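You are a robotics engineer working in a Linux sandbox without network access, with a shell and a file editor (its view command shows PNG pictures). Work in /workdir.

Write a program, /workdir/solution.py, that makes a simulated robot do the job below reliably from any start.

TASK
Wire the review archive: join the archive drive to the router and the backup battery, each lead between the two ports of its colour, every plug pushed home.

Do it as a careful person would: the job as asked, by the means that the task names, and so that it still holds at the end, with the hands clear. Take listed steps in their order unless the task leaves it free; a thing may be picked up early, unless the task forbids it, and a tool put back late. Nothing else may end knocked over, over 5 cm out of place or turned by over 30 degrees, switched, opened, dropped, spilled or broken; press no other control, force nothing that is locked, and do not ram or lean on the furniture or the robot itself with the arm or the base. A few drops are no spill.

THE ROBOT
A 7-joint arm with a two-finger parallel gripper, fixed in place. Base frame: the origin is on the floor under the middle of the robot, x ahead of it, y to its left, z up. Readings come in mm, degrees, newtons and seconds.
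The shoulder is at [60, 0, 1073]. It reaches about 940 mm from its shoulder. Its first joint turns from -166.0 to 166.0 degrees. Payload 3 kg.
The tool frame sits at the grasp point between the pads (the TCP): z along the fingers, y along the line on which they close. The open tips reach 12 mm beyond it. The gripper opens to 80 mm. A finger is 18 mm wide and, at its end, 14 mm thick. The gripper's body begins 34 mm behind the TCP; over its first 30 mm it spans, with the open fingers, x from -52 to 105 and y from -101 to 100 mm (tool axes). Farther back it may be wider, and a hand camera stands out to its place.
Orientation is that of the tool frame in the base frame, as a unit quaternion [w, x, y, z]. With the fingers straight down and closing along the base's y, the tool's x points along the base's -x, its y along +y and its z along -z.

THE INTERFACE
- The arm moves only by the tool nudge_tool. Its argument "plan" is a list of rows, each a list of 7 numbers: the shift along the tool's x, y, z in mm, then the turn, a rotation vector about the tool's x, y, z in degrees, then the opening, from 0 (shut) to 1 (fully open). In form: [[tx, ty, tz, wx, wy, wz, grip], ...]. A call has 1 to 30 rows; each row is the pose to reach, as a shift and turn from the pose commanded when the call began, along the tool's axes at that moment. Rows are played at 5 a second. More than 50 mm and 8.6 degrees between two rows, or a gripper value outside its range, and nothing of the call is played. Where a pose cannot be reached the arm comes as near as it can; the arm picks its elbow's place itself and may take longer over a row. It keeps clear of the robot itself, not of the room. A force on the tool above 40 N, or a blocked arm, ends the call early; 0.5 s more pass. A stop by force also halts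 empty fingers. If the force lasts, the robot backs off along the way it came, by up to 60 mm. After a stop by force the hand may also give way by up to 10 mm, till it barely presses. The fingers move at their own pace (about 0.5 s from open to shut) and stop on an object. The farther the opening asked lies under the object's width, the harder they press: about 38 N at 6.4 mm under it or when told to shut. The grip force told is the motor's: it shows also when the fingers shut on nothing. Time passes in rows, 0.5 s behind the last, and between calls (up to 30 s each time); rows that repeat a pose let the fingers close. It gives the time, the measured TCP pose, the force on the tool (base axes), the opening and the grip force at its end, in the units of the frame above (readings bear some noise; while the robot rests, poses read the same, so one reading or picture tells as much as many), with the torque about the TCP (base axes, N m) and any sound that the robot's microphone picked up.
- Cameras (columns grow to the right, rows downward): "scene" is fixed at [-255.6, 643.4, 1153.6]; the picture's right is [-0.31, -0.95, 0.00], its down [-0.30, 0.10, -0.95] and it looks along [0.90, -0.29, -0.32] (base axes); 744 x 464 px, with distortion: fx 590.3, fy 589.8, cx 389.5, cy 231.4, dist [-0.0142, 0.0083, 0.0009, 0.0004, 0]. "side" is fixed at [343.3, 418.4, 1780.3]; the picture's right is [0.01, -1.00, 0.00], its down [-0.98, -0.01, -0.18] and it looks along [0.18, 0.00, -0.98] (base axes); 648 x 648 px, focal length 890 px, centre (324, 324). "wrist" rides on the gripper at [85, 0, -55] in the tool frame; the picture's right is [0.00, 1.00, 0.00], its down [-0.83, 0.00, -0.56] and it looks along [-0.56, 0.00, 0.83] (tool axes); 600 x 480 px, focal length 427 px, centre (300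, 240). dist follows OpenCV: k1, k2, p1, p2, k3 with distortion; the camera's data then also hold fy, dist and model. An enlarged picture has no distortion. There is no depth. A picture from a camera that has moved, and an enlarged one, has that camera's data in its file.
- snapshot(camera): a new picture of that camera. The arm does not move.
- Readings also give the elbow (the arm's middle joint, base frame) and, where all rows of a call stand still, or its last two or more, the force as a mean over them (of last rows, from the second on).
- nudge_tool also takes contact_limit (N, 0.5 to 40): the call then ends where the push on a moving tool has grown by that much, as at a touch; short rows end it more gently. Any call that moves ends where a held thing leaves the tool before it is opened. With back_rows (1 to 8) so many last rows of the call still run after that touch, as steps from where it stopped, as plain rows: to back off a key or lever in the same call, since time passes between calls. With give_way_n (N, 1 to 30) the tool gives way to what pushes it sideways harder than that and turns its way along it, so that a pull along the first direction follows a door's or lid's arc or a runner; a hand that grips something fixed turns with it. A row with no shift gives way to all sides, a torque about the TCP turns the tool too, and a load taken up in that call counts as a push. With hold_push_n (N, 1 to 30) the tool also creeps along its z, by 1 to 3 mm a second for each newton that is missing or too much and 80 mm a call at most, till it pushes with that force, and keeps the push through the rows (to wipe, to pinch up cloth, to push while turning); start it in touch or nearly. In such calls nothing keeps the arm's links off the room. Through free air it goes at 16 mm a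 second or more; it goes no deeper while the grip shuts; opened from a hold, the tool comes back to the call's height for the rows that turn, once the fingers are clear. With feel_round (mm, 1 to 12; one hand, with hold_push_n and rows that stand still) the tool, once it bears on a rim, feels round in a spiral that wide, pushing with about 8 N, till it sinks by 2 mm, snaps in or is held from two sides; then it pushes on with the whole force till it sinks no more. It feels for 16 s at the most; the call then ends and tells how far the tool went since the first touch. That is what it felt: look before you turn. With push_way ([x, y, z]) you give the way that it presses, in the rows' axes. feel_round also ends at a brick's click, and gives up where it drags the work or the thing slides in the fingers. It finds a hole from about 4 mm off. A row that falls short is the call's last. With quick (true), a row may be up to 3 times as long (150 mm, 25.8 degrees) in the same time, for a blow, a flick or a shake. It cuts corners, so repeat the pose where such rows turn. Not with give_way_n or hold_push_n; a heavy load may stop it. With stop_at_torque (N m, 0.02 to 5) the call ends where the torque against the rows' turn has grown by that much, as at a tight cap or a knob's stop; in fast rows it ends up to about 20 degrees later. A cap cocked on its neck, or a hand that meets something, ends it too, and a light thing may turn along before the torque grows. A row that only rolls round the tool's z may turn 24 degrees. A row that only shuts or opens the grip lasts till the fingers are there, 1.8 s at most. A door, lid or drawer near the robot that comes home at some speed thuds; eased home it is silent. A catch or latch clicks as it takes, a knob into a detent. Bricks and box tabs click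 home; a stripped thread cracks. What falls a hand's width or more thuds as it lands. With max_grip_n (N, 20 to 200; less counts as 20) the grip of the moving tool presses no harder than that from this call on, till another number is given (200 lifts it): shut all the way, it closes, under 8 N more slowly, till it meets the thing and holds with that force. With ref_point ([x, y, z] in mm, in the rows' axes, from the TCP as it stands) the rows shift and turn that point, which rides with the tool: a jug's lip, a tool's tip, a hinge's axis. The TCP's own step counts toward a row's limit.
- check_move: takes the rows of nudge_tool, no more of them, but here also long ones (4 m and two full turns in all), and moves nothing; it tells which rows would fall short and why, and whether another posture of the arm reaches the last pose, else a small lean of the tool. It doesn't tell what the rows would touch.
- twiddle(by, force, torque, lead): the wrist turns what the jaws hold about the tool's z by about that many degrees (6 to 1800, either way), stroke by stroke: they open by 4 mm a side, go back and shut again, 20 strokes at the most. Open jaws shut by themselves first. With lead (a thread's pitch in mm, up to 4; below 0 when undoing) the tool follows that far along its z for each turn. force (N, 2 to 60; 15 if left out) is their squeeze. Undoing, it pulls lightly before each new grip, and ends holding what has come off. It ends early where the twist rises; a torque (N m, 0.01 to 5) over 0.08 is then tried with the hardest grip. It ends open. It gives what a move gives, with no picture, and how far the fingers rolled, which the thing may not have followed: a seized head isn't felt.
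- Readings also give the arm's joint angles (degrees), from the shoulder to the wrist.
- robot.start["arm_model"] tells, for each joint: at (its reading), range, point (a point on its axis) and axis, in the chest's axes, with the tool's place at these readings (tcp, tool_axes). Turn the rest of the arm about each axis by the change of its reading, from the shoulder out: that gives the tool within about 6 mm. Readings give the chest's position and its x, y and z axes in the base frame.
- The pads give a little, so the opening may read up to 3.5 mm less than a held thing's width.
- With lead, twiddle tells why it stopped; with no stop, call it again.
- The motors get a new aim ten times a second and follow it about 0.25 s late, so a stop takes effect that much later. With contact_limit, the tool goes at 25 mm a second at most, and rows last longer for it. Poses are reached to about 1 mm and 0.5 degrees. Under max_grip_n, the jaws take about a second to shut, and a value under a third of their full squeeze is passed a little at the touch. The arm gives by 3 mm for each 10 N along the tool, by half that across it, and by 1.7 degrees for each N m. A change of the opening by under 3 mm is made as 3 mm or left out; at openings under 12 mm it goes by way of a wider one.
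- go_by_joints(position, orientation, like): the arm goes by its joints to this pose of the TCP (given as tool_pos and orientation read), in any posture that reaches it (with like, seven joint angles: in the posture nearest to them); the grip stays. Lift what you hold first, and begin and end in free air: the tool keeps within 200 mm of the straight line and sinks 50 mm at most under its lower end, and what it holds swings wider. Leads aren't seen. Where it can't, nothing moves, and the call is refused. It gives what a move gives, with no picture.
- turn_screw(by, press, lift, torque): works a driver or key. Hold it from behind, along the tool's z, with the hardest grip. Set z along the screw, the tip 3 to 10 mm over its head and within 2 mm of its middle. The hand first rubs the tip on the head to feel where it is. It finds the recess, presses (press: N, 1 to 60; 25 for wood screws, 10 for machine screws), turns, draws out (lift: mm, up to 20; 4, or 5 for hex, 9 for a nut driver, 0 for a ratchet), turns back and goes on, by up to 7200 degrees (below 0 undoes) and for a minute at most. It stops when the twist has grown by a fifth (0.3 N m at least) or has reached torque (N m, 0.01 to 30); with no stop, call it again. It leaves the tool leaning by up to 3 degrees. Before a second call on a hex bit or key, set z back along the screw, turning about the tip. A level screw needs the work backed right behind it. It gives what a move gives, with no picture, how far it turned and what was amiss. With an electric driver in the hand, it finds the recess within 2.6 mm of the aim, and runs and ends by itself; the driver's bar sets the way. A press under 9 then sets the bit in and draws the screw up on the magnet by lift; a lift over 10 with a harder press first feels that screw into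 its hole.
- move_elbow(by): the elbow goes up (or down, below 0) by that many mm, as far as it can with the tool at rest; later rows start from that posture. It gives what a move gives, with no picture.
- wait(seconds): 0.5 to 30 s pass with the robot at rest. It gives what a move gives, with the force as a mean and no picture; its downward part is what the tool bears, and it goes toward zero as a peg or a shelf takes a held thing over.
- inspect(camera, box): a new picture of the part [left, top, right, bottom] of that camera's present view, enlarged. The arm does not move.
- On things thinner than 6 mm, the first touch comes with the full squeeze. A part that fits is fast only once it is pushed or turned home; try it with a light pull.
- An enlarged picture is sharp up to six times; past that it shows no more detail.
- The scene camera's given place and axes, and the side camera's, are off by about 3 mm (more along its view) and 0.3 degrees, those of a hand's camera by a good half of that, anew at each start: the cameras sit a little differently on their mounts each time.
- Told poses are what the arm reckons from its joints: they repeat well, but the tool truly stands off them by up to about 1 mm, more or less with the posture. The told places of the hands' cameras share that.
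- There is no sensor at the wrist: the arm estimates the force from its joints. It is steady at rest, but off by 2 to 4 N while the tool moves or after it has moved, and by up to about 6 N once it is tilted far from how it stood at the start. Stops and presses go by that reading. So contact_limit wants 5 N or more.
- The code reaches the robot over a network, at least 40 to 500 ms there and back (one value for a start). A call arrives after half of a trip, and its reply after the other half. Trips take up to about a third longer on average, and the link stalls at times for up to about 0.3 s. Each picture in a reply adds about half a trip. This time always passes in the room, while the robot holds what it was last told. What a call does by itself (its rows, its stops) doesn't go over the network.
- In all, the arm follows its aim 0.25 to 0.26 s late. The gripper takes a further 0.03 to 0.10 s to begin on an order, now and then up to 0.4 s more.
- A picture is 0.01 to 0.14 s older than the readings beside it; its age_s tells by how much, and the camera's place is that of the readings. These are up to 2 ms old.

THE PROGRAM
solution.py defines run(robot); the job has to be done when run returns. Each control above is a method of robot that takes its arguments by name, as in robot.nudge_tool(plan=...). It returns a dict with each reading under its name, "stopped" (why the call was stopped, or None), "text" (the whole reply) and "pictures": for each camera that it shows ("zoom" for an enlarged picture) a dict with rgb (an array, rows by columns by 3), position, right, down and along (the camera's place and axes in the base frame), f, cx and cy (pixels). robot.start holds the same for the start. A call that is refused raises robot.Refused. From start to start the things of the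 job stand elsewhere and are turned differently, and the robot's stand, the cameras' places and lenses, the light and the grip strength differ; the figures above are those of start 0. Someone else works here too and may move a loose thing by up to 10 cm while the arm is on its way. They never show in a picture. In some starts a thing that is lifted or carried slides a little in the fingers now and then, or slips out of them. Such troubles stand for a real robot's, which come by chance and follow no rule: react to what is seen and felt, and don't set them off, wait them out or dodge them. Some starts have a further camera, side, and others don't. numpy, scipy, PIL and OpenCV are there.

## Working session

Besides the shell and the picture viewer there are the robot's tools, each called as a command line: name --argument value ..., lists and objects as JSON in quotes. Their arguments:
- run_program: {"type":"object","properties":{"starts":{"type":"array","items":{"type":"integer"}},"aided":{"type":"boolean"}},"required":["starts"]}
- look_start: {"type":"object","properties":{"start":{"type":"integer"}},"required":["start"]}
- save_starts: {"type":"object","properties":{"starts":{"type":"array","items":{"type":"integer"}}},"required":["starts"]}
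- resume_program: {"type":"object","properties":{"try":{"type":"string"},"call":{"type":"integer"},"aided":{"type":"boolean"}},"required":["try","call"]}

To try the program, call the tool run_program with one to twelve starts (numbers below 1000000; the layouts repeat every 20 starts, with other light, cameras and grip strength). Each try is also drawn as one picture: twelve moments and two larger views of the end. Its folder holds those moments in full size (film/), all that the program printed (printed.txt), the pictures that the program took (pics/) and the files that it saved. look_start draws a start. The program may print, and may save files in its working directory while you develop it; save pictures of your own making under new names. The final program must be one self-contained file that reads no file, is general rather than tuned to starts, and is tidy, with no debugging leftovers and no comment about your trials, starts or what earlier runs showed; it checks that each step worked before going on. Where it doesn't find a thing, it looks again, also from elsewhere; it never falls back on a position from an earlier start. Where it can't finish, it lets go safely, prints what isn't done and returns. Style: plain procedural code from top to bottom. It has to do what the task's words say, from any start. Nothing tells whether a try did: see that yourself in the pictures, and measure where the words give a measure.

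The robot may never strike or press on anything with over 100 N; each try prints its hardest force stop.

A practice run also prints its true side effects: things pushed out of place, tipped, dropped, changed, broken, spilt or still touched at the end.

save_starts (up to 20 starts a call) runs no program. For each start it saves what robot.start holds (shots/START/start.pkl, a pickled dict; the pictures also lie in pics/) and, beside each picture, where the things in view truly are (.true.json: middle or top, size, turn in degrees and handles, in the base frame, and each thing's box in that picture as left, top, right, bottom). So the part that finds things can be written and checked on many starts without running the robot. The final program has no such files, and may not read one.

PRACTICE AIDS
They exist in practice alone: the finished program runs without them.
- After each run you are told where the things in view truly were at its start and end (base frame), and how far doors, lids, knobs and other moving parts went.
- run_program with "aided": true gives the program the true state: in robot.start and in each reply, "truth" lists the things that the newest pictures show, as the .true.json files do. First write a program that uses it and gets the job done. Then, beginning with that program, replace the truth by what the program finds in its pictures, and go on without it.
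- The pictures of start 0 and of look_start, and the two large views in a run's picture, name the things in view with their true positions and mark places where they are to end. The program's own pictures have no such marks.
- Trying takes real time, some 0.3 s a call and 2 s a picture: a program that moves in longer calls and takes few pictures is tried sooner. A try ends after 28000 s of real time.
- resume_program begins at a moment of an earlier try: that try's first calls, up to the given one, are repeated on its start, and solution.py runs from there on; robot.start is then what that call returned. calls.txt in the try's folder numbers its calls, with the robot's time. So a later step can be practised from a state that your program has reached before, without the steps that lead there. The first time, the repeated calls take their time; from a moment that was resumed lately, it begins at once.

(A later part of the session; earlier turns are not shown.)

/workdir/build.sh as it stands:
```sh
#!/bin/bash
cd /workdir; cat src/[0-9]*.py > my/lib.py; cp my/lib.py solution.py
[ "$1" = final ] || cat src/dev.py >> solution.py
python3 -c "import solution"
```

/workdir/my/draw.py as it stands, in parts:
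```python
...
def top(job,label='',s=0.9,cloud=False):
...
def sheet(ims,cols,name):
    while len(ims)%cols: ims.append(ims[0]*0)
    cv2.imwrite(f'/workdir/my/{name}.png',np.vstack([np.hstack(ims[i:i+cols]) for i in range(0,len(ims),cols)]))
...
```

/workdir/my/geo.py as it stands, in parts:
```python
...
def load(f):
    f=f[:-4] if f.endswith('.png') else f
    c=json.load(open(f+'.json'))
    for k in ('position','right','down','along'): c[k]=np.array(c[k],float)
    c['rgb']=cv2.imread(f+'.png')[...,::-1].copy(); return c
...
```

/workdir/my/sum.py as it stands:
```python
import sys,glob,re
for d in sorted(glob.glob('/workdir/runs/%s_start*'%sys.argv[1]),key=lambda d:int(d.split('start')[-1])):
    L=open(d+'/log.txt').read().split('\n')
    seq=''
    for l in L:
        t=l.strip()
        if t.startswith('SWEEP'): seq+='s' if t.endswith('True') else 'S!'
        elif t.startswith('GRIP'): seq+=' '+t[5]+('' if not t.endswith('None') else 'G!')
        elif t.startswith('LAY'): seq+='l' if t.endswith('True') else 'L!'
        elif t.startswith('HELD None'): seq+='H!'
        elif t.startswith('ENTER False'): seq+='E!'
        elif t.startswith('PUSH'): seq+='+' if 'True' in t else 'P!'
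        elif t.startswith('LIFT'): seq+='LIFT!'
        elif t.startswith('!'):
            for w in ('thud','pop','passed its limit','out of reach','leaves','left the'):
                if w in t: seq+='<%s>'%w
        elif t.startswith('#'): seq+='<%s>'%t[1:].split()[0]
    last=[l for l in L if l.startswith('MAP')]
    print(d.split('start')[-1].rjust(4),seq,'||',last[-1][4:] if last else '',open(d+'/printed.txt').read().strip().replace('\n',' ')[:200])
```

```bash
cd /workdir && python3 my/sum.py 037; for s in 6004 7004 8004; do echo == $s; grep -v "fit" runs/037_start$s/log.txt | cut -c1-200 | head -48; done
```

```text
6004  rl glS! bl gl bl gl bl g+ g<thud>+sss b+ r+ r+s<TUG> b+ || 24 t=1256  | in: b-3.3 b0.8 g0.3 r0.6 g0.4 r2.8 
6012  rls gls bl b+ b+ g+ g+ r+ r+ || 13 t=776  | in: b-0.0 b0.1 g0.8 r0.5 g1.6 r1.1 
6013 s rl rls bls b+ b+ g+s g+ r+ r+ || 15 t=708  | in: b-0.9 b0.6 g1.1 r1.2 g-0.1 r-0.5 
6014  rls gl bl b+ b+ g+ g+ r+ r+ || 12 t=675  | in: b1.6 b1.5 g2.0 r-0.2 g-2.2 r0.5 
6015  rl rls gls bls b+ b+ g+ g+ r+ r+ || 15 t=719  | in: b1.4 b0.7 g1.9 r0.9 g1.1 r1.3 
6017  rl gls bls b+ b+ g+ g+ r+ r+ || 13 t=735  | in: b2.5 b0.4 g0.7 r1.1 g0.4 r0.8 
6019 s gls bls b+ b+ g+ g+ r+ r+ || 13 t=723  | in: b-0.4 b0.7 g1.0 r0.1 g0.8 r0.5 
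7002 <passed its limit> gls bl gls b+ b+ g+ g+ r+ r+ || 13 t=659  | in: b-0.5 b1.9 g1.3 r1.1 g-2.4 r-2.0 
7004  rl gls bl gl bl gl bl g+ g+ b+ b+ r+ r+ || 16 t=961  | in: b2.8 b1.4 g0.8 r0.6 g0.7 r0.3 
8004  rl gls bl gl bl gl bl g+ g<thud><left the>l r+ r+<TUG> b+ b+s g+ || 22 t=1184  | in: b-0.9 b2.0 g1.1 r0.8 g1.5 r0.6 
== 6004
mount [-0.78  0.33  1.33 -0.06 -0.16  0.01] desk 739.1 yaw 45.0 z [786.9, 786.9, 787.1, 787.1, 787.1, 787.3] y [-0.7, -0.1, 0.1, 0.2, 0.3, 0.2]
MAP 1 t=54 b(-333,80,6)86 b(0,66,6)-81 g(-218,59,6)78 g(154,127,6)-97 r(-336,227,6)94 r(41,194,6)-85 | in: 
     ! (200,190,15) t=72 F [-0.9, -0.5, -0.5] op 3.1 stopped in row 12: the force on the tool changed by as much  []
     ! (200,190,15) t=75 F [-0.8, -0.5, -2.4] op 3.1 stopped in row 9: the force on the tool changed by as much a []
mount [-0.78  1.4   0.46 -0.04 -0.16  0.01] desk 740.4 yaw 45.0 z [788.1, 788.2, 788.3, 788.4, 788.4, 788.6] y [-0.8, -0.1, 0.1, 0.2, 0.4, 0.2]
MAP 2 t=96 b(-333,80,6)82 b(0,66,6)-81 g(154,126,6)-97 g(-218,58,6)78 r(41,193,6)-85 r(-335,226,6)94 | in: 
  GRIP r(41,193,6)-85 [15.0, 2.2, 6.0, 34.0] op 14.8 [-3.3 -0.  10.8] pitch 15.0
  LAY (52,214,0) -88 True
MAP 3 t=150 b(-334,80,6)86 b(0,65,6)-81 g(-218,58,6)78 g(154,126,6)-97 r(-325,224,6)90 r(53,215,6)-89 | in: 
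  GRIP g(154,126,6)-97 [15.0, 2.2, 6.0, 34.0] op 14.8 [-3.3 -0.  10.8] pitch 15.0
  LAY (369,154,0) -99 True
MAP 4 t=213 b(-285,86,6)82 b(52,78,6)-77 g(376,155,6)-89 g(11,78,6)70 r(-325,224,6)90 r(52,215,6)-89 | in: 
     ! (-252,105,16) t=230 F [1.2, -1.4, -2.0] op 4.3 stopped in row 10: the force on the tool changed by as much  []
  SWEEP (-253,66,15) tilt 26 to (-253,123,15) False
MAP 5 t=251 b(-284,115,6)86 b(52,78,6)-77 g(375,155,6)-89 g(11,78,6)66 r(-325,224,6)90 r(53,215,6)-89 | in: 
  GRIP b(-284,115,6)86 [15.0, 2.2, 6.0, 34.0] op 14.8 [-3.3 -0.  10.8] pitch 15.0
  LAY (-450,159,0) 99 True
MAP 6 t=310 b(-458,161,6)86 b(-130,110,6)-73 g(201,148,6)-89 g(-172,110,6)66 r(-325,224,6)90 r(52,215,6)-85 | in: 
  GRIP g(201,148,6)-89 [15.0, 2.2, 6.0, 34.0] op 14.8 [-3.3 -0.  10.8] pitch 15.0
  LAY (369,154,0) -94 True
MAP 7 t=371 b(-292,164,6)86 b(40,119,6)-61 g(375,155,6)-85 g(2,123,6)74 r(52,215,6)-89 r(-325,224,6)90 | in: 
  GRIP b(-292,164,6)86 [15.0, 2.2, 6.0, 34.0] op 14.8 [-3.3  0.  10.8] pitch 15.0
  LAY (-450,159,0) 94 True
MAP 8 t=430 b(-458,159,6)78 b(-128,133,6)-77 g(203,163,6)-89 g(-171,131,6)66 r(52,215,6)-89 r(-324,224,6)90 | in: 
  GRIP g(203,163,6)-89 [15.0, 2.2, 6.0, 34.0] op 14.8 [-3.3  0.  10.8] pitch 15.0
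  LAY (369,154,0) -92 True
MAP 9 t=491 b(-292,170,6)86 b(40,129,6)-65 g(376,154,6)-81 g(3,133,6)74 r(-325,224,6)90 r(53,215,6)-85 | in: 
  GRIP b(-292,170,6)86 [15.0, 2.2, 6.0, 34.0] op 14.8 [-3.3  0.  10.8] pitch 15.0
  LAY (-450,159,0) 93 True
MAP 10 t=552 b(-458,159,6)78 b(-127,137,6)-77 g(204,167,6)-85 g(-171,135,6)66 r(53,215,6)-89 r(-324,224,6)90 | in: 
  GRIP g(204,167,6)-85 [15.0, 2.2, 6.0, 34.0] op 14.8 [-3.3 -0.  10.8] pitch 15.0
  HELD [-3.3  0.8 10.9] pitch 14.6 op 15.2
  ENTER True gap 5.4 off [ 0.2 -0.9]
     ! (130,20,57) t=605 F [-8.4, -8.3, -2.9] op 14.8 None ['heard: snap']
  PUSH True (130,20,57) F 5 t=607
MAP 11 t=628 b(-453,160,6)82 b(-119,136,6)-69 g(-160,139,6)74 r(-325,223,6)90 r(53,215,6)-89 | in: g0.3
  GRIP g(-160,139,6)74 [15.0, 5.0, 6.0, 32.0] op 15.2 [-2.6 -0.  13.6] pitch 15.0
     ! (-40,41,113) t=658 F [-1.2, -0.1, -2.7] op 15.2 None ['heard: thud']
  HELD [-3.1  0.3 11.6] pitch 19.6 op 15.2
  ENTER True gap 3.8 off [ 0.5 -0.5]
     ! (-40,19,57) t=680 F [-8.5, -7.3, -0.4] op 15.2 None ['heard: snap']
  PUSH True (-40,19,57) F 3 t=681
MAP 12 t=701 b(-297,97,6)122 b(2,65,6)-153 r(-324,224,6)86 r(52,215,6)-85 | in: g-0.2 g0.4
  SWEEP (-290,71,18) tilt 26 to (-290,114,18) True
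MAP 13 t=739 b(-295,133,6)122 b(0,66,6)-153 r(-325,224,6)90 r(53,215,6)-85 | in: g-0.1 g0.9
  SWEEP (-127,35,15) tilt 26 to (-127,140,15) True
MAP 14 t=782 b(-313,139,6)86 b(10,96,6)-97 r(53,215,6)-85 r(-325,224,6)90 | in: g0.2 g0.6
  SWEEP (1,65,16) tilt 8 to (1,108,16) True
== 7004
mount [-2.39  0.47 -0.2   0.19 -0.14 -0.12] desk 740.3 yaw 44.9 z [788.3, 788.6, 788.3, 788.3, 788.2, 788.1, 788.2] y [0.3, 0.3, -0.1, -0.1, -0.2, -0.2, 0.0]
MAP 1 t=54 b(-294,81,6)87 b(40,65,6)-80 g(194,126,6)-100 g(-178,59,6)79 r(-295,226,6)95 r(81,193,6)-84 | in: 
     ! (159,190,14) t=71 F [-1.9, 0.4, 0.9] op 4.2 stopped in row 14: the force on the tool changed by as much  []
     ! (159,190,14) t=75 F [-3.0, 1.3, 1.7] op 4.2 stopped in row 8: the force on the tool changed by as much a []
mount [-2.39  0.4  -0.14  0.19 -0.14 -0.12] desk 740.2 yaw 44.9 z [788.2, 788.5, 788.2, 788.2, 788.1, 788.1, 788.1] y [0.3, 0.3, -0.1, -0.1, -0.2, -0.2, 0.0]
MAP 2 t=94 b(39,65,6)-80 b(-294,80,6)83 g(194,126,6)-96 g(-178,59,6)79 r(81,193,6)-84 r(-295,226,6)95 | in: 
  GRIP r(81,193,6)-84 [15.0, 2.2, 6.0, 34.0] op 15.0 [-3.3  0.  10.8] pitch 15.0
  LAY (93,214,0) -88 True
MAP 3 t=146 b(-294,80,6)87 b(39,66,6)-80 g(-177,59,6)79 g(194,126,6)-100 r(94,215,6)-84 r(-285,224,6)91 | in: 
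  GRIP g(194,126,6)-100 [15.0, 2.2, 6.0, 34.0] op 15.0 [-3.3 -0.  10.8] pitch 15.0
  LAY (409,155,0) -99 True
MAP 4 t=205 b(-244,86,6)83 b(94,79,6)-72 g(416,155,6)-88 g(53,77,6)67 r(93,215,6)-88 r(-285,224,6)91 | in: 
  SWEEP (-212,66,14) tilt 15 to (-212,140,14) True
MAP 5 t=241 b(-242,152,6)95 b(91,81,6)-76 g(416,156,6)-88 g(49,78,6)67 r(-284,224,6)91 r(93,215,6)-88 | in: 
  GRIP b(-242,152,6)95 [15.0, 2.2, 6.0, 34.0] op 15.0 [-3.3 -0.  10.8] pitch 15.0
  LAY (-410,159,0) 98 True
MAP 6 t=298 b(-419,160,6)83 b(-89,120,6)-76 g(244,151,6)-88 g(-131,117,6)67 r(93,215,6)-84 r(-284,224,6)91 | in: 
  GRIP g(244,151,6)-88 [15.0, 2.2, 6.0, 34.0] op 15.0 [-3.3 -0.  10.8] pitch 15.0
  LAY (409,155,0) -93 True
MAP 7 t=356 b(-254,165,6)91 b(78,123,6)-56 g(415,156,6)-84 g(43,126,6)75 r(94,215,6)-88 r(-284,224,6)91 | in: 
  GRIP b(-254,165,6)91 [15.0, 2.2, 6.0, 34.0] op 15.0 [-3.3  0.  10.8] pitch 15.0
  LAY (-410,159,0) 94 True
MAP 8 t=412 b(-419,160,6)79 b(-88,134,6)-76 g(244,165,6)-88 g(-131,129,6)63 r(-285,224,6)91 r(94,215,6)-88 | in: 
  GRIP g(244,165,6)-88 [15.0, 2.2, 6.0, 34.0] op 15.0 [-3.3 -0.  10.8] pitch 15.0
  LAY (409,155,0) -92 True
MAP 9 t=469 b(-251,173,6)87 b(80,130,6)-60 g(415,154,6)-80 g(43,134,6)75 r(-285,224,6)91 r(93,215,6)-88 | in: 
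  GRIP b(-251,173,6)87 [15.0, 2.2, 6.0, 34.0] op 15.0 [-3.3  0.  10.8] pitch 15.0
  LAY (-410,159,0) 93 True
MAP 10 t=526 b(-419,158,6)79 b(-88,139,6)-76 g(244,166,6)-84 g(-131,135,6)63 r(-284,224,6)91 r(93,215,6)-88 | in: 
  GRIP g(244,166,6)-84 [15.0, 2.2, 6.0, 34.0] op 15.0 [-3.3  0.  10.8] pitch 15.0
  HELD [-3.2  0.2 11.4] pitch 13.7 op 15.0
  ENTER True gap 5.9 off [-0.1 -1.3]
     ! (170,19,57) t=578 F [-12.8, -9.0, -1.3] op 15.0 None ['heard: snap']
  PUSH True (170,19,57) F 5 t=579
MAP 11 t=598 b(-414,159,6)83 b(-79,137,6)-68 g(-120,140,6)71 r(-285,224,6)91 r(93,215,6)-84 | in: g0.3
  GRIP g(-120,140,6)71 [15.0, 5.0, 6.0, 32.0] op 15.0 [-2.6  0.  13.6] pitch 15.0
  HELD [-3.2 -0.2 11.2] pitch 19.3 op 15.0
  ENTER True gap 5.1 off [-0.3  1.5]
     ! (0,20,59) t=655 F [-11.5, -10.3, -7.6] op 15.0 None ['heard: snap']
  PUSH True (0,20,58) F 5 t=658
MAP 12 t=678 b(-79,138,6)-68 b(-413,160,6)87 r(94,215,6)-84 r(-285,224,6)91 | in: g0.6 g0.1
  GRIP b(-79,138,6)-68 [15.0, 2.2, 6.0, 34.0] op 15.0 [-3.3 -0.  10.8] pitch 15.0
  HELD [-3.3 -0.1 10.8] pitch 14.1 op 15.0
  ENTER True gap 5.5 off [-0.1 -0.9]
     ! (-60,20,57) t=725 F [-7.6, -8.5, -1.1] op 15.0 None ['heard: snap']
  PUSH True (-60,20,57) F 6 t=726
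MAP 13 t=745 b(-302,170,6)87 r(-284,224,6)91 r(93,215,6)-84 | in: b1.3 g0.8 g1.0
  GRIP b(-302,170,6)87 [15.0, 2.2, 6.0, 34.0] op 15.0 [-3.3 -0.  10.8] pitch 15.0
== 8004
mount [-0.71 -0.26 -0.22 -0.05  0.01 -0.12] desk 740.1 yaw 45.0 z [788.0, 788.1, 788.2, 788.2, 788.0, 788.2, 788.0] y [0.3, -0.1, 0.3, 0.1, -0.1, -0.0, -0.5]
MAP 1 t=59 b(-294,81,6)86 b(40,66,6)-81 g(195,126,6)-97 g(-178,59,6)78 r(-295,227,6)94 r(82,193,6)-85 | in: 
     ! (159,190,14) t=76 F [0.4, 0.7, 2.0] op 3.3 stopped in row 14: the force on the tool changed by as much  []
     ! (159,190,14) t=80 F [-0.5, 0.3, 1.6] op 3.3 stopped in row 9: the force on the tool changed by as much a []
mount [-0.7  -0.46 -0.06 -0.05  0.01 -0.12] desk 739.8 yaw 45.0 z [787.8, 787.9, 788.0, 787.9, 787.8, 787.9, 787.8] y [0.3, -0.1, 0.3, 0.1, -0.1, -0.1, -0.5]
MAP 2 t=102 b(-294,81,6)87 b(40,66,6)-80 g(195,126,6)-100 g(-178,59,6)79 r(-295,227,6)95 r(82,193,6)-80 | in: 
  GRIP r(82,193,6)-80 [15.0, 2.2, 6.0, 34.0] op 15.0 [-3.3  0.  10.8] pitch 15.0
  LAY (93,215,0) -88 True
MAP 3 t=156 b(-293,81,6)87 b(40,66,6)-80 g(195,127,6)-96 g(-177,59,6)79 r(93,215,6)-84 r(-285,224,6)91 | in: 
  GRIP g(195,127,6)-96 [15.0, 2.2, 6.0, 34.0] op 15.0 [-3.3  0.  10.8] pitch 15.0
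  LAY (410,154,0) -99 True
MAP 4 t=218 b(-245,86,6)83 b(92,79,6)-72 g(415,155,6)-88 g(51,78,6)71 r(-285,224,6)91 r(93,215,6)-84 | in: 
  SWEEP (-214,67,13) tilt 8 to (-214,140,13) True
MAP 5 t=257 b(-241,149,6)99 b(92,79,6)-72 g(415,155,6)-88 g(51,78,6)67 r(93,215,6)-84 r(-285,224,6)91 | in: 
  GRIP b(-241,149,6)99 [15.0, 2.2, 6.0, 34.0] op 15.0 [-3.3  0.  10.8] pitch 15.0
  LAY (-410,160,0) 99 True
MAP 6 t=317 b(-419,160,6)83 b(-89,115,6)-72 g(242,150,6)-88 g(-132,115,6)71 r(-285,224,6)91 r(92,215,6)-84 | in: 
  GRIP g(242,150,6)-88 [15.0, 2.2, 6.0, 34.0] op 15.0 [-3.3  0.  10.8] pitch 15.0
  LAY (410,154,0) -94 True
MAP 7 t=378 b(-253,165,6)91 b(79,122,6)-60 g(415,154,6)-84 g(43,125,6)75 r(-285,224,6)91 r(92,215,6)-88 | in: 
  GRIP b(-253,165,6)91 [15.0, 2.2, 6.0, 34.0] op 15.0 [-3.3 -0.  10.8] pitch 15.0
  LAY (-410,160,0) 94 True
MAP 8 t=439 b(-419,160,6)83 b(-87,134,6)-72 g(244,163,6)-88 g(-130,133,6)67 r(-285,224,6)91 r(92,215,6)-88 | in: 
  GRIP g(244,163,6)-88 [15.0, 2.2, 6.0, 34.0] op 15.0 [-3.3 -0.  10.8] pitch 15.0
  LAY (410,154,0) -92 True
MAP 9 t=499 b(-253,173,6)87 b(79,131,6)-60 g(415,154,6)-80 g(42,134,6)75 r(-285,224,6)91 r(92,215,6)-84 | in: 
  GRIP b(-253,173,6)87 [15.0, 2.2, 6.0, 34.0] op 15.0 [-3.3  0.  10.8] pitch 15.0
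  LAY (-410,160,0) 93 True
MAP 10 t=560 b(-419,160,6)79 b(-88,139,6)-76 g(243,166,6)-88 g(-130,137,6)67 r(93,215,6)-84 r(-286,224,6)91 | in: 
  GRIP g(243,166,6)-88 [15.0, 2.2, 6.0, 34.0] op 15.0 [-3.3 -0.  10.8] pitch 15.0
  HELD [-3.2  1.2 11.3] pitch 14.2 op 15.0
  ENTER True gap 5.2 off [ 0.5 -1. ]
     ! (170,20,57) t=612 F [-6.6, -6.7, 0.1] op 15.0 None ['heard: snap']
  PUSH True (170,19,57) F 4 t=613
MAP 11 t=634 b(-416,160,6)79 b(-82,138,6)-64 g(-123,140,6)75 r(-286,224,6)91 r(92,215,6)-84 | in: g1.2
  GRIP g(-123,140,6)75 [15.0, 5.0, 6.0, 32.0] op 15.2 [-2.6  0.  13.6] pitch 15.0
     ! (-75,105,114) t=660 F [-0.2, -0.4, 3.5] op 0.0 stopped in row 14: the held thing left the tool; the command ['heard: thud']
  LAY (-123,140,0) 75 True
MAP 12 t=680 b(-416,160,6)83 b(-81,139,6)-68 g(-95,107,6)63 r(93,215,6)-88 r(-285,224,6)91 | in: g-1.1
  GRIP r(93,215,6)-88 [15.0, 2.2, 6.0, 34.0] op 15.0 [-3.3  0.  10.8] pitch 15.0
  HELD [-3.1  0.9 11.5] pitch 13.5 op 15.0
  ENTER True gap 1.9 off [ 0.7 -0.3]
     ! (240,18,58) t=737 F [-9.1, -8.6, 0.1] op 15.0 None ['heard: snap']
  PUSH True (240,18,58) F 5 t=738
MAP 13 t=759 b(-415,160,6)83 b(-81,139,6)-68 g(-94,107,6)63 r(-31,213,6)95 | in: g1.9 r1.5
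  GRIP r(-31,213,6)95 [15.0, 2.2, 6.0, 34.0] op 15.0 [-3.3 -0.  10.8] pitch 15.0
  HELD [-3.2  0.8 11.4] pitch 8.7 op 15.0
  ENTER True gap 5.6 off [ 0.4 -0.7]
```

```bash
cd /workdir && printf 'def run(robot):\n    print(robot.start["text"])\n' > solution.py; python3 my/draw.py -c runs/037_start8004/map02.pkl runs/037_start8004/map04.pkl runs/037_start8004/map06.pkl runs/037_start8004/map11.pkl 2>&1 | tail -3
```

```text
(no output)
```

resume_program --try "037_start7002" --call 48

```text
start 7002: the program ran to its end; ended at 59 s after 0 calls; force stops 1, the hardest at 40 N; side effects: none; picture: runs/038_start7002/film.png
truly, at the start (base frame, mm): blue lead middle [272.0, 490.0, 743.0]; blue plug middle [134.0, 593.0, 746.0], turned 54.0 degrees; blue plug middle [412.0, 388.0, 747.0], turned -126.0 degrees; green lead middle [411.0, 358.0, 743.0]; green plug middle [300.0, 513.0, 746.0], turned 35.0 degrees; green plug middle [519.0, 201.0, 746.0], turned -145.0 degrees; red lead middle [228.0, 346.0, 743.0]; red plug middle [87.0, 475.0, 746.0], turned 47.0 degrees; red plug middle [366.0, 215.0, 746.0], turned -133.0 degrees
truly, at the end (base frame, mm): blue lead middle [272.0, 490.0, 743.0]; blue plug middle [134.0, 593.0, 746.0], turned 54.0 degrees; blue plug middle [412.0, 388.0, 747.0], turned -126.0 degrees; green lead middle [411.0, 358.0, 743.0]; green plug middle [300.0, 513.0, 746.0], turned 35.0 degrees; green plug middle [519.0, 201.0, 746.0], turned -145.0 degrees; red lead middle [228.0, 346.0, 743.0]; red plug middle [87.0, 475.0, 746.0], turned 47.0 degrees; red plug middle [366.0, 215.0, 746.0], turned -133.0 degrees; medium star middle [151.0, 712.0, 779.0], turned -45.0 degrees; large star middle [107.0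, 756.0, 790.0], turned -45.0 degrees
time: 58.7
tool_pos: [326.1, 368.5, 754.1]
orientation: [0.119, -0.381, 0.916, 0.05]
ft_force: [0.8, -1.0, 2.1]
ft_torque: [0.02, 0.14, 0.03]
opening: 3.4
grip_force: 0.0
joint angles: [58.0, 28.4, 1.6, 149.1, 20.3, -12.6, -6.3]
elbow: [176.2, 190.0, 1312.0]
joints allow a turn about the tool's z of: [190.0, -300.0]
chest position: [0.3, -0.2, 1072.9]
chest axes: [[1.0, 0.0, 0.0], [0.0, 1.0, 0.0001], [0.0, -0.0001, 1.0]]
stops so far: 1, the hardest at 40 N
stopped in row 8: the force on the tool passed its limit at 40 N (the readings are from after the stop); the commanded pose is now the measured one
```

```bash
cd /workdir && ./build.sh final && wc -l solution.py
```

```text
1163 solution.py
```

View /workdir/my/maps.png

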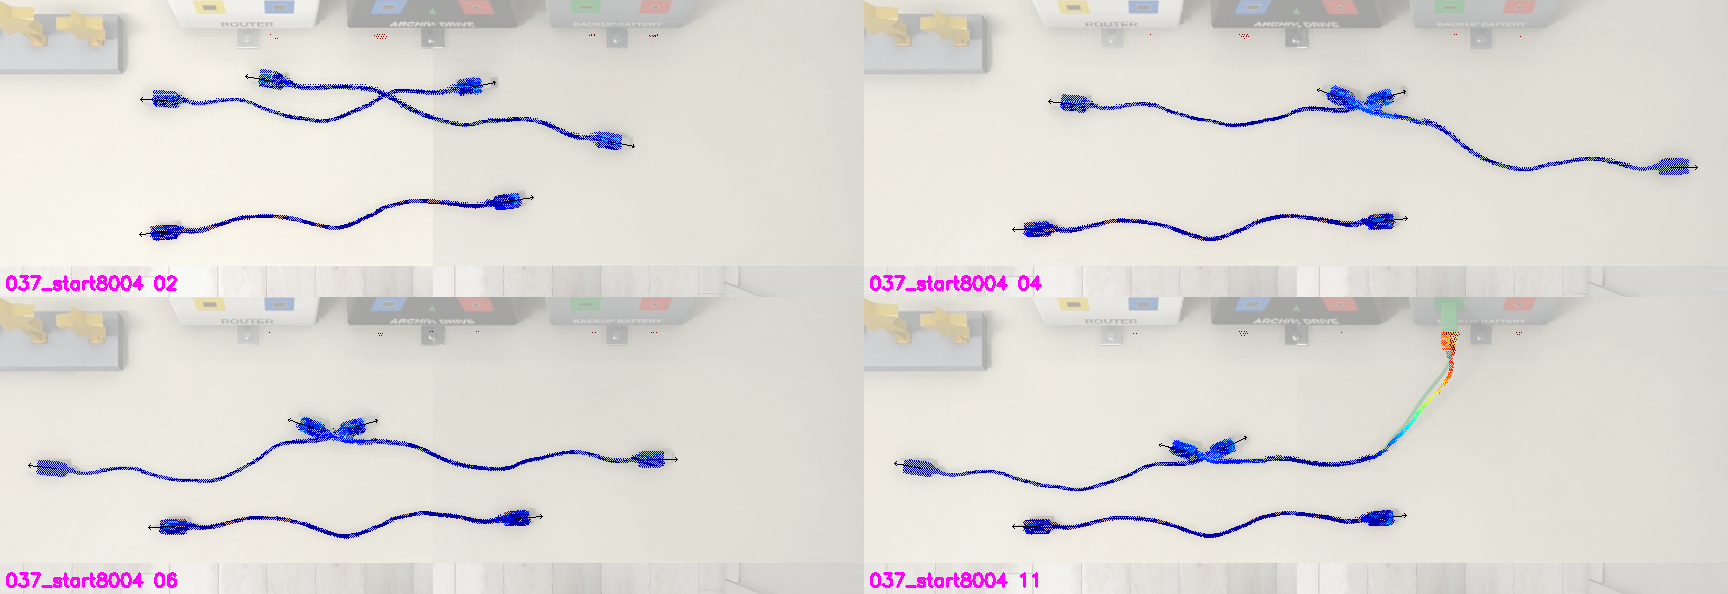

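```bash
cd /workdir && grep -H "passed its limit" runs/0[23]*_start*/log.txt | cut -c1-170 | tail -30; echo; for r in 030 031 032 033 035 036; do echo "-- $r"; python3 my/sum.py $r | cut -c1-150; done
```

```text
runs/022_start12/log.txt:     ! (-170,19,59) t=392 F [-3.4, -4.1, 4.7] op 15.0 stopped in row 1: the force on the tool passed its limit at  []
runs/022_start12/log.txt:     ! (59,19,60) t=650 F [-4.0, -3.1, 4.7] op 15.0 stopped in row 1: the force on the tool passed its limit at  []
runs/022_start12/log.txt:     ! (59,18,60) t=651 F [-3.2, -3.2, 3.2] op 15.0 stopped in row 1: the force on the tool passed its limit at  []
runs/022_start13/log.txt:     ! (59,18,60) t=832 F [5.3, -1.0, -0.3] op 15.0 stopped in row 1: the force on the tool passed its limit at  []
runs/022_start13/log.txt:     ! (59,20,60) t=870 F [-3.6, 1.4, 2.0] op 15.0 stopped in row 1: the force on the tool passed its limit at  []
runs/022_start13/log.txt:     ! (59,19,60) t=871 F [-3.0, 2.1, 0.6] op 15.0 stopped in row 1: the force on the tool passed its limit at  []
runs/022_start16/log.txt:     ! (-210,21,59) t=499 F [-4.3, -4.8, 2.8] op 15.1 stopped in row 1: the force on the tool passed its limit at  []
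runs/022_start16/log.txt:     ! (-210,18,59) t=500 F [-0.3, 0.9, 1.4] op 15.1 stopped in row 1: the force on the tool passed its limit at  ['heard: snap']
runs/022_start16/log.txt:     ! (18,21,61) t=834 F [-3.3, -4.9, 3.0] op 15.1 stopped in row 1: the force on the tool passed its limit at  []
runs/022_start16/log.txt:     ! (18,21,61) t=835 F [-4.5, -6.1, 5.0] op 15.1 stopped in row 1: the force on the tool passed its limit at  []
runs/022_start16/log.txt:     ! (19,21,62) t=873 F [-2.8, -5.9, 3.1] op 15.1 stopped in row 1: the force on the tool passed its limit at  []
runs/022_start16/log.txt:     ! (19,21,62) t=875 F [-3.6, -6.7, 3.7] op 15.1 stopped in row 1: the force on the tool passed its limit at  []
runs/022_start16/log.txt:     ! (19,22,60) t=909 F [-3.0, -6.4, 4.7] op 15.1 stopped in row 1: the force on the tool passed its limit at  []
runs/022_start16/log.txt:     ! (19,21,61) t=910 F [-2.9, -6.3, 4.1] op 15.1 stopped in row 1: the force on the tool passed its limit at  []
runs/022_start16/log.txt:     ! (20,21,62) t=1018 F [-2.2, -7.0, 4.3] op 15.1 stopped in row 1: the force on the tool passed its limit at  []
runs/022_start16/log.txt:     ! (20,21,62) t=1019 F [-3.4, -6.9, 4.6] op 15.1 stopped in row 1: the force on the tool passed its limit at  []
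runs/022_start16/log.txt:     ! (19,19,60) t=1054 F [-4.2, -3.5, 3.1] op 15.1 stopped in row 1: the force on the tool passed its limit at  []
runs/022_start16/log.txt:     ! (19,23,63) t=1088 F [-3.9, -5.4, 2.9] op 15.0 stopped in row 1: the force on the tool passed its limit at  []
runs/022_start16/log.txt:     ! (19,23,63) t=1090 F [-4.8, -6.9, 4.0] op 15.0 stopped in row 1: the force on the tool passed its limit at  []
runs/022_start3/log.txt:     ! (-62,18,58) t=485 F [3.2, 5.2, -3.2] op 15.0 stopped in row 1: the force on the tool passed its limit at  ['heard: snap']
runs/022_start4/log.txt:     ! (170,20,60) t=490 F [-2.3, -3.8, 1.3] op 15.0 stopped in row 1: the force on the tool passed its limit at  []
runs/022_start4/log.txt:     ! (171,20,60) t=491 F [-1.5, -3.9, 2.1] op 15.0 stopped in row 1: the force on the tool passed its limit at  []
runs/022_start4/log.txt:     ! (-59,24,60) t=710 F [-1.5, -4.7, 2.6] op 15.0 stopped in row 1: the force on the tool passed its limit at  []
runs/030_start28/log.txt:     ! (170,21,58) t=583 F [-4.7, -4.8, 1.6] op 15.1 stopped in row 1: the force on the tool passed its limit at  []
runs/030_start28/log.txt:     ! (170,20,58) t=634 F [-2.9, -3.1, 0.8] op 15.1 stopped in row 1: the force on the tool passed its limit at  []
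runs/030_start28/log.txt:     ! (170,17,58) t=684 F [-1.3, -4.3, 1.7] op 15.1 stopped in row 1: the force on the tool passed its limit at  []
runs/030_start28/log.txt:     ! (170,17,58) t=685 F [-2.4, -3.6, 1.1] op 15.1 stopped in row 1: the force on the tool passed its limit at  []
runs/031_start2017/log.txt:     ! (199,199,26) t=51 F [-1.7, -0.9, -0.3] op 4.1 stopped in row 8: the force on the tool passed its limit at  []
runs/035_start4000/log.txt:     ! (-160,134,14) t=168 F [-0.6, 0.0, 1.8] op 4.2 stopped in row 4: the force on the tool passed its limit at  []
runs/037_start7002/log.txt:     ! (0,140,16) t=59 F [0.8, -1.0, 2.1] op 3.4 stopped in row 8: the force on the tool passed its limit at  []

-- 030
  28 <passed its limit>P!<PRESS><passed its limit>P!<PRESS><passed its limit><passed its limit>P!<PRESS> r+ r+ || 9 t=888  | in: b0.2 b0.5 g0.6 r1.1 g
-- 031
2002  g<thud><DROP>l gl<ODD>s<ODD> bl gls b+ b+ g<thud><DROP>H!ls g+ g+ r+ r<DROP>H!l r+ || 17 t=824  | in: b0.1 b1.0 g1.0 r0.8 g1.6 r0.6 
2006  r<thud><DROP>l rls g<thud><DROP>ls b<thud><DROP>lss bls b+ b+ g+ g+ r+ r+ || 18 t=803  | in: b0.8 b0.3 g1.1 r-0.4 g-0.5 r-1.6 
2007  rl gls b<thud><DROP>ls b+ b+ g<thud><DROP>H!l g+ g+ r<thud><DROP>H!lss r+ r+ || 17 t=796  | in: b1.4 b0.2 g0.5 r-0.1 g-2.1 r1.0 
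2009 s rl rl bl b+ b+ g+ g+ r<thud><DROP>H!lsss r<thud><DROP>H!ls r<thud><DROP>H!lss r+ r+ || 21 t=1106  | in: b-0.8 b1.8 g1.4 r2.5 g1.5 r1.7 
2010  r<thud><DROP>l rl rls g<thud><DROP>l g<thud><DROP>l gl<ODD><ODD>s<ODD><ODD> b+<ODD> g+ g+ b+ r+ r+ || 16 t=764  | in: b-1.5 b1.7 g1.6 r2.0 g-1.7
2012  r<thud><DROP>l rls g<thud><DROP>ls bls b+ b+ g<thud><DROP>H!l g+ g+ r+ r+ || 16 t=774  | in: b-1.0 b1.5 g0.0 r0.5 g0.8 r-0.2 
2015  r<thud><DROP>l rls gls bls b+ b+ g<thud><DROP>H!l g+ r+ g<thud><DROP>H!l g+ r+ || 17 t=802  | in: b-2.8 b0.6 g0.2 r0.6 g0.4 r0.8 
2017 <ODD><ODD><ODD><ODD><ODD><ODD><passed its limit><ODD><ODD><ODD><ODD><ODD><ODD> rG!<ODD><ODD><ODD><ODD><ODD><ODD> rG!<ODD><ODD><ODD><ODD><ODD><ODD
-- 032
2017  rl gls bls b+ b+ g+ g+ r+ r+ || 13 t=667  | in: b4.3 b1.3 g0.7 r1.8 g-0.7 r0.8 
3000  rlss bls b+ b+ g+ g+ r+ r+ || 13 t=691  | in: b2.1 b1.0 g0.7 r0.4 g-0.4 r0.5 
3001  gls bl b+ b+ g+ g+ r+ r+ || 11 t=604  | in: b0.8 b1.2 g0.6 r1.1 g2.1 r2.3 
3002  gls bl gl bl gl b+ b+ g+ g+ r+ r+ || 14 t=820  | in: b-2.0 b1.4 g0.9 r1.2 g0.9 r1.5 
3003  rlsss gls bls b+ b+ g+ g+ r+ r+ || 16 t=945  | in: b-1.8 b0.7 g0.6 r1.2 g1.4 r0.3 
3004  rl gls bl gl bl gl bl b+ b+ g+ g+ r+ r+ || 16 t=980  | in: b0.6 b1.0 g0.2 r1.7 g-2.6 r2.0 
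3005  rl gl bl b+ b+ g+ g+ r+ r+ || 11 t=596  | in: b-2.0 b4.1 g2.0 r2.7 g3.4 r3.6 
3006  rls gls blss b+ g+ g+ r+ b+ r+ || 15 t=768  | in: b0.3 b0.6 g0.8 r0.8 g-3.7 r1.2 
3007  rl gls bl b+ b+ g+ g+ r+ r+ || 12 t=756  | in: b-2.6 b0.4 g1.1 r0.0 g0.8 r1.4 
3008  rls gls bl b+ b+ g+ g+ r+ r+ || 13 t=773  | in: b1.2 b0.8 g1.0 r0.9 g-0.7 r-0.8 
3009 s rl rls bl b+ b+ g+ g+ r+ r+ || 13 t=709  | in: b2.1 b1.3 g0.2 r0.5 g0.2 r0.4 
3010  rl rls gls bl b+ b+ g+ g+ r+ r+ || 14 t=735  | in: b-4.6 b0.9 g-0.5 r-0.4 g1.3 r1.2 
-- 033
3011 s rG! rls bl b+ b+ g+s g+ r+ r+ || 14 t=793  | in: b-0.9 b0.4 g0.7 r0.1 g-3.1 r-0.1 
3012  rls gls bls b+ b+ g+ g+ r+ r+ || 14 t=714  | in: b-3.5 b1.7 g1.7 r2.0 g2.2 r2.8 
3013 s rl rls bls b+ b+ g+ g+ r+ r+ || 14 t=675  | in: b-3.1 b1.8 g0.5 r0.2 g1.9 r1.0 
3014  rls gl bl b+ b+ g+ g+ r+ r+ || 12 t=644  | in: b-3.7 b0.9 g0.4 r1.6 g1.4 r1.3 
3015  rl rls gls bls b+ b+ g+ g+ r+ r+ || 15 t=723  | in: b1.8 b2.7 g0.4 r1.9 g1.6 r1.7 
3016  rl rls blss b+ b+ gE!+s g+ r+ r+ || 15 t=800  | in: b-1.5 b1.3 g1.8 r1.5 g-3.3 r1.5 
3017  rl gls bls b+ b+ g+ g+ r+ r+ || 13 t=780  | in: b2.2 b1.0 g1.6 r0.9 g-0.7 r-1.7 
3018 s rl rl g+ g+ r+ r+ || 12 t=486 b(-196,47,6)90 b(142,27,6)-85 | in: g1.3 r0.9 g-0.2 r1.8 Not done: the blue lead is not pushed home in both of it
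3019 s gls bl b+ b+ g+ g+ r+ r+ || 12 t=641  | in: b-1.8 b1.1 g0.8 r0.9 g-1.6 r2.9 
41524  rl gls bl gl bl gl bl g+ g+ b+ b+ r+ r+ || 16 t=947  | in: b-2.0 b0.7 g0.0 r0.5 g1.8 r1.3 
77742  gl bl gl bl gl b+ b+ g+ g+ r+ r+ || 13 t=720  | in: b-1.7 b1.4 g0.0 r0.5 g0.5 r-0.1 
123466  rls gls blss b+ g+ g+ r+ b+ r+ || 15 t=740  | in: b-3.6 b3.0 g2.6 r2.6 g-2.5 r4.9 
-- 035
3018 s rl rG! rls bl b+ b+ g+ g+ r+ r+ || 14 t=698  | in: b-4.3 b1.4 g1.3 r0.6 g1.6 r2.1 
4000  rl<passed its limit>s bls b+ b+ g+ g+ r+ r+ || 12 t=723  | in: b1.2 b1.0 g0.5 r0.3 g2.0 r1.8 
4003  rls gls bls b+ b+ g+ g+ r+ r+ || 14 t=725  | in: b0.9 b0.0 g0.7 r0.6 g2.3 r2.3 
4006  rls gls blss b+ g+ g+ r+ b+ r+ || 15 t=722  | in: b1.7 b1.4 g2.1 r0.5 g-1.0 r0.2 
4011 s rls bl b+ b+ g+s g+ r+ r+ || 13 t=718  | in: b1.4 b2.5 g1.0 r1.5 g0.8 r0.5 
4016  rl rls blss b+ b+ g+s g+ r+ r+ || 15 t=708  | in: b-3.8 b3.5 g1.7 r0.1 g0.1 r0.9 
4018 s rl rlsss bls b+ b+ g+ g+ r+ r+ || 16 t=750  | in: b-2.1 b1.6 g1.9 r0.6 g-1.2 r1.9 
5018 s rl rlsss bls b+ b+ g+ g+ r+ r+ || 16 t=756  | in: b1.3 b0.6 g1.1 r0.5 g0.8 r1.3 
-- 036
3011 s rls bl b+ b+ g+s g+ r+ r+ || 13 t=766  | in: b-1.1 b0.0 g0.4 r-0.4 g-2.3 r-3.4 
4000  rls bls b+ b+ g+ g+ r+ r+ || 12 t=731  | in: b2.8 b1.1 g0.8 r1.8 g0.6 r0.2 
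6001  gls bl b+ b+ g+ g+ r+ r+ || 11 t=630  | in: b1.9 b1.2 g0.4 r0.8 g-0.9 r1.1 
6002  gls bl gl bl gl b+ b+ g+ g+ r+ r+ || 14 t=740  | in: b0.6 b0.1 g0.3 r1.6 g0.9 r2.9 
6004  rl gls bl gl bl gl bl g+ g+ bl bl b+ r+ b+ r+ || 18 t=1149  | in: b-3.5 b1.1 g0.0 r0.4 g1.1 r1.9 
6005  rl gl bl b+ b+ g+ g+ r+ r+ || 11 t=638  | in: b-3.2 b0.9 g0.7 r0.9 g0.5 r0.0 
6007  rl gls bl b+ b+ g+ g+ r+ r+ || 12 t=712  | in: b-3.0 b0.9 g1.8 r1.0 g0.2 r0.9 
6008  rl gls bl b+ b+ g+ g+ r+ r+ || 12 t=651  | in: b-3.3 b2.1 g0.7 r1.5 g-2.5 r0.4 
6009 s rl rl bl b+ b+ g+ g+ r+ r+ || 12 t=627  | in: b1.1 b0.7 g0.4 r0.2 g0.5 r2.5 
6010  rl rls gls bl gl b+ b+ g+ g+ r+ r+ || 15 t=793  | in: b-1.9 b1.2 g1.3 r1.0 g2.9 r1.7 
```

```bash
cd /workdir && cat my/draw.py; ls runs/037_start8004/pics | head -80 | tr '\n' ' '; ls shots | tr '\n' ' '
```

```text
import sys; sys.path.insert(0,'/workdir/my')
import pickle,glob
from lib import *
def loadjob(f):
    job=pickle.load(open(f,'rb'));job['views']=[with_masks(v) for v in job['views']];read_map(job);return job
def top(job,label='',s=0.9,cloud=False):
    x,y=np.meshgrid(np.arange(480,-480,-1/s),np.arange(-30,300,1/s));P=from_row(job,x,y,4.0)
    ims=[sample(v['rgb'],project(v,P)) for v in job['views']]
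    vs=sorted(range(3),key=lambda i:-in_row(job,job['views'][i]['pos'])[0])
    im=np.where((x>0)[...,None],ims[vs[0]],ims[vs[2]])[...,::-1].copy()
    def px(p): q=in_row(job,p);return np.stack([(480-q[...,0])*s,(q[...,1]+30)*s],-1).round().astype(int)
    if cloud:
        im=(im*0.35+160).astype(np.uint8)
        for c,pts in job['cords'].items():
            col=cv2.applyColorMap(np.clip((pts[:,2]-job['desk'])*4.5,0,255).astype(np.uint8)[:,None],cv2.COLORMAP_JET)[:,0]
            for p,k in zip(px(pts),col): cv2.circle(im,tuple(map(int,p)),0,tuple(map(int,k)))
    for p in job['plugs']: cv2.arrowedLine(im,tuple(map(int,px(p['pos']))),tuple(map(int,px(p['pos']+30*p['axes'][:,0]))),(0,0,0),1)
    cv2.putText(im,label,(5,im.shape[0]-8),0,0.6,(255,0,255),2);return im
def sheet(ims,cols,name):
    while len(ims)%cols: ims.append(ims[0]*0)
    cv2.imwrite(f'/workdir/my/{name}.png',np.vstack([np.hstack(ims[i:i+cols]) for i in range(0,len(ims),cols)]))
if __name__=='__main__':
    cloud='-c' in sys.argv;fs=[a for a in sys.argv[1:] if a!='-c']
    cols=2 if len(fs)<=8 else 3
    sheet([top(loadjob(f) if cloud else pickle.load(open(f,'rb')),f.split('/')[-2]+' '+f[-6:-4],0.9 if cols==2 else 0.66,cloud) for f in fs],cols,'maps')
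000_scene.json 000_scene.png 000_side.json 000_side.png 000_wrist.json 000_wrist.png 001_scene.json 001_scene.png 003_wrist.json 003_wrist.png 005_wrist.json 005_wrist.png 008_wrist.json 008_wrist.png 011_wrist.json 011_wrist.png 013_wrist.json 013_wrist.png 014_zoom.json 014_zoom.png 017_wrist.json 017_wrist.png 018_zoom.json 018_zoom.png 020_wrist.json 020_wrist.png 021_zoom.json 021_zoom.png 024_wrist.json 024_wrist.png 025_zoom.json 025_zoom.png 028_wrist.json 028_wrist.png 029_zoom.json 029_zoom.png 031_wrist.json 031_wrist.png 032_zoom.json 032_zoom.png 035_wrist.json 035_wrist.png 036_zoom.json 036_zoom.png 039_wrist.json 039_wrist.png 040_zoom.json 040_zoom.png 045_wrist.json 045_wrist.png 048_wrist.json 048_wrist.png 050_wrist.json 050_wrist.png 069_wrist.json 069_wrist.png 071_wrist.json 071_wrist.png 074_wrist.json 074_wrist.png 078_wrist.json 078_wrist.png 080_wrist.json 080_wrist.png 097_wrist.json 097_wrist.png 100_wrist.json 100_wrist.png 102_wrist.json 102_wrist.png 106_wrist.json 106_wrist.png 108_wrist.json 108_wrist.png 126_wrist.json 126_wrist.png 128_wrist.json 128_wrist.png 131_wrist.json 131_wrist.png 0 1 10 11 12 13 14 15 16 17 18 19 2 3 4 5 6 7 8 9 
```

```bash
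cd /workdir && cat > my/cross.py <<'E'
import sys; sys.path.insert(0,'/workdir/my')
from draw import *
ims=[]
for f in sys.argv[1:]:
    job=pickle.load(open(f,'rb'))
    im=top(job,'',1.6)
    im=im[60:400,250:1250].copy()
    cv2.putText(im,f.split('/')[-2]+' '+f[-6:-4],(5,im.shape[0]-8),0,0.6,(255,0,255),2)
    ims.append(im)
sheet(ims,2,'maps')
E
python3 my/cross.py runs/037_start8004/map02.pkl runs/037_start8004/map04.pkl runs/037_start8004/map06.pkl runs/037_start8004/map11.pkl runs/037_start7002/map02.pkl runs/037_start7002/map03.pkl runs/037_start7002/map05.pkl runs/037_start7002/map06.pkl
```

```text
(no output)
```

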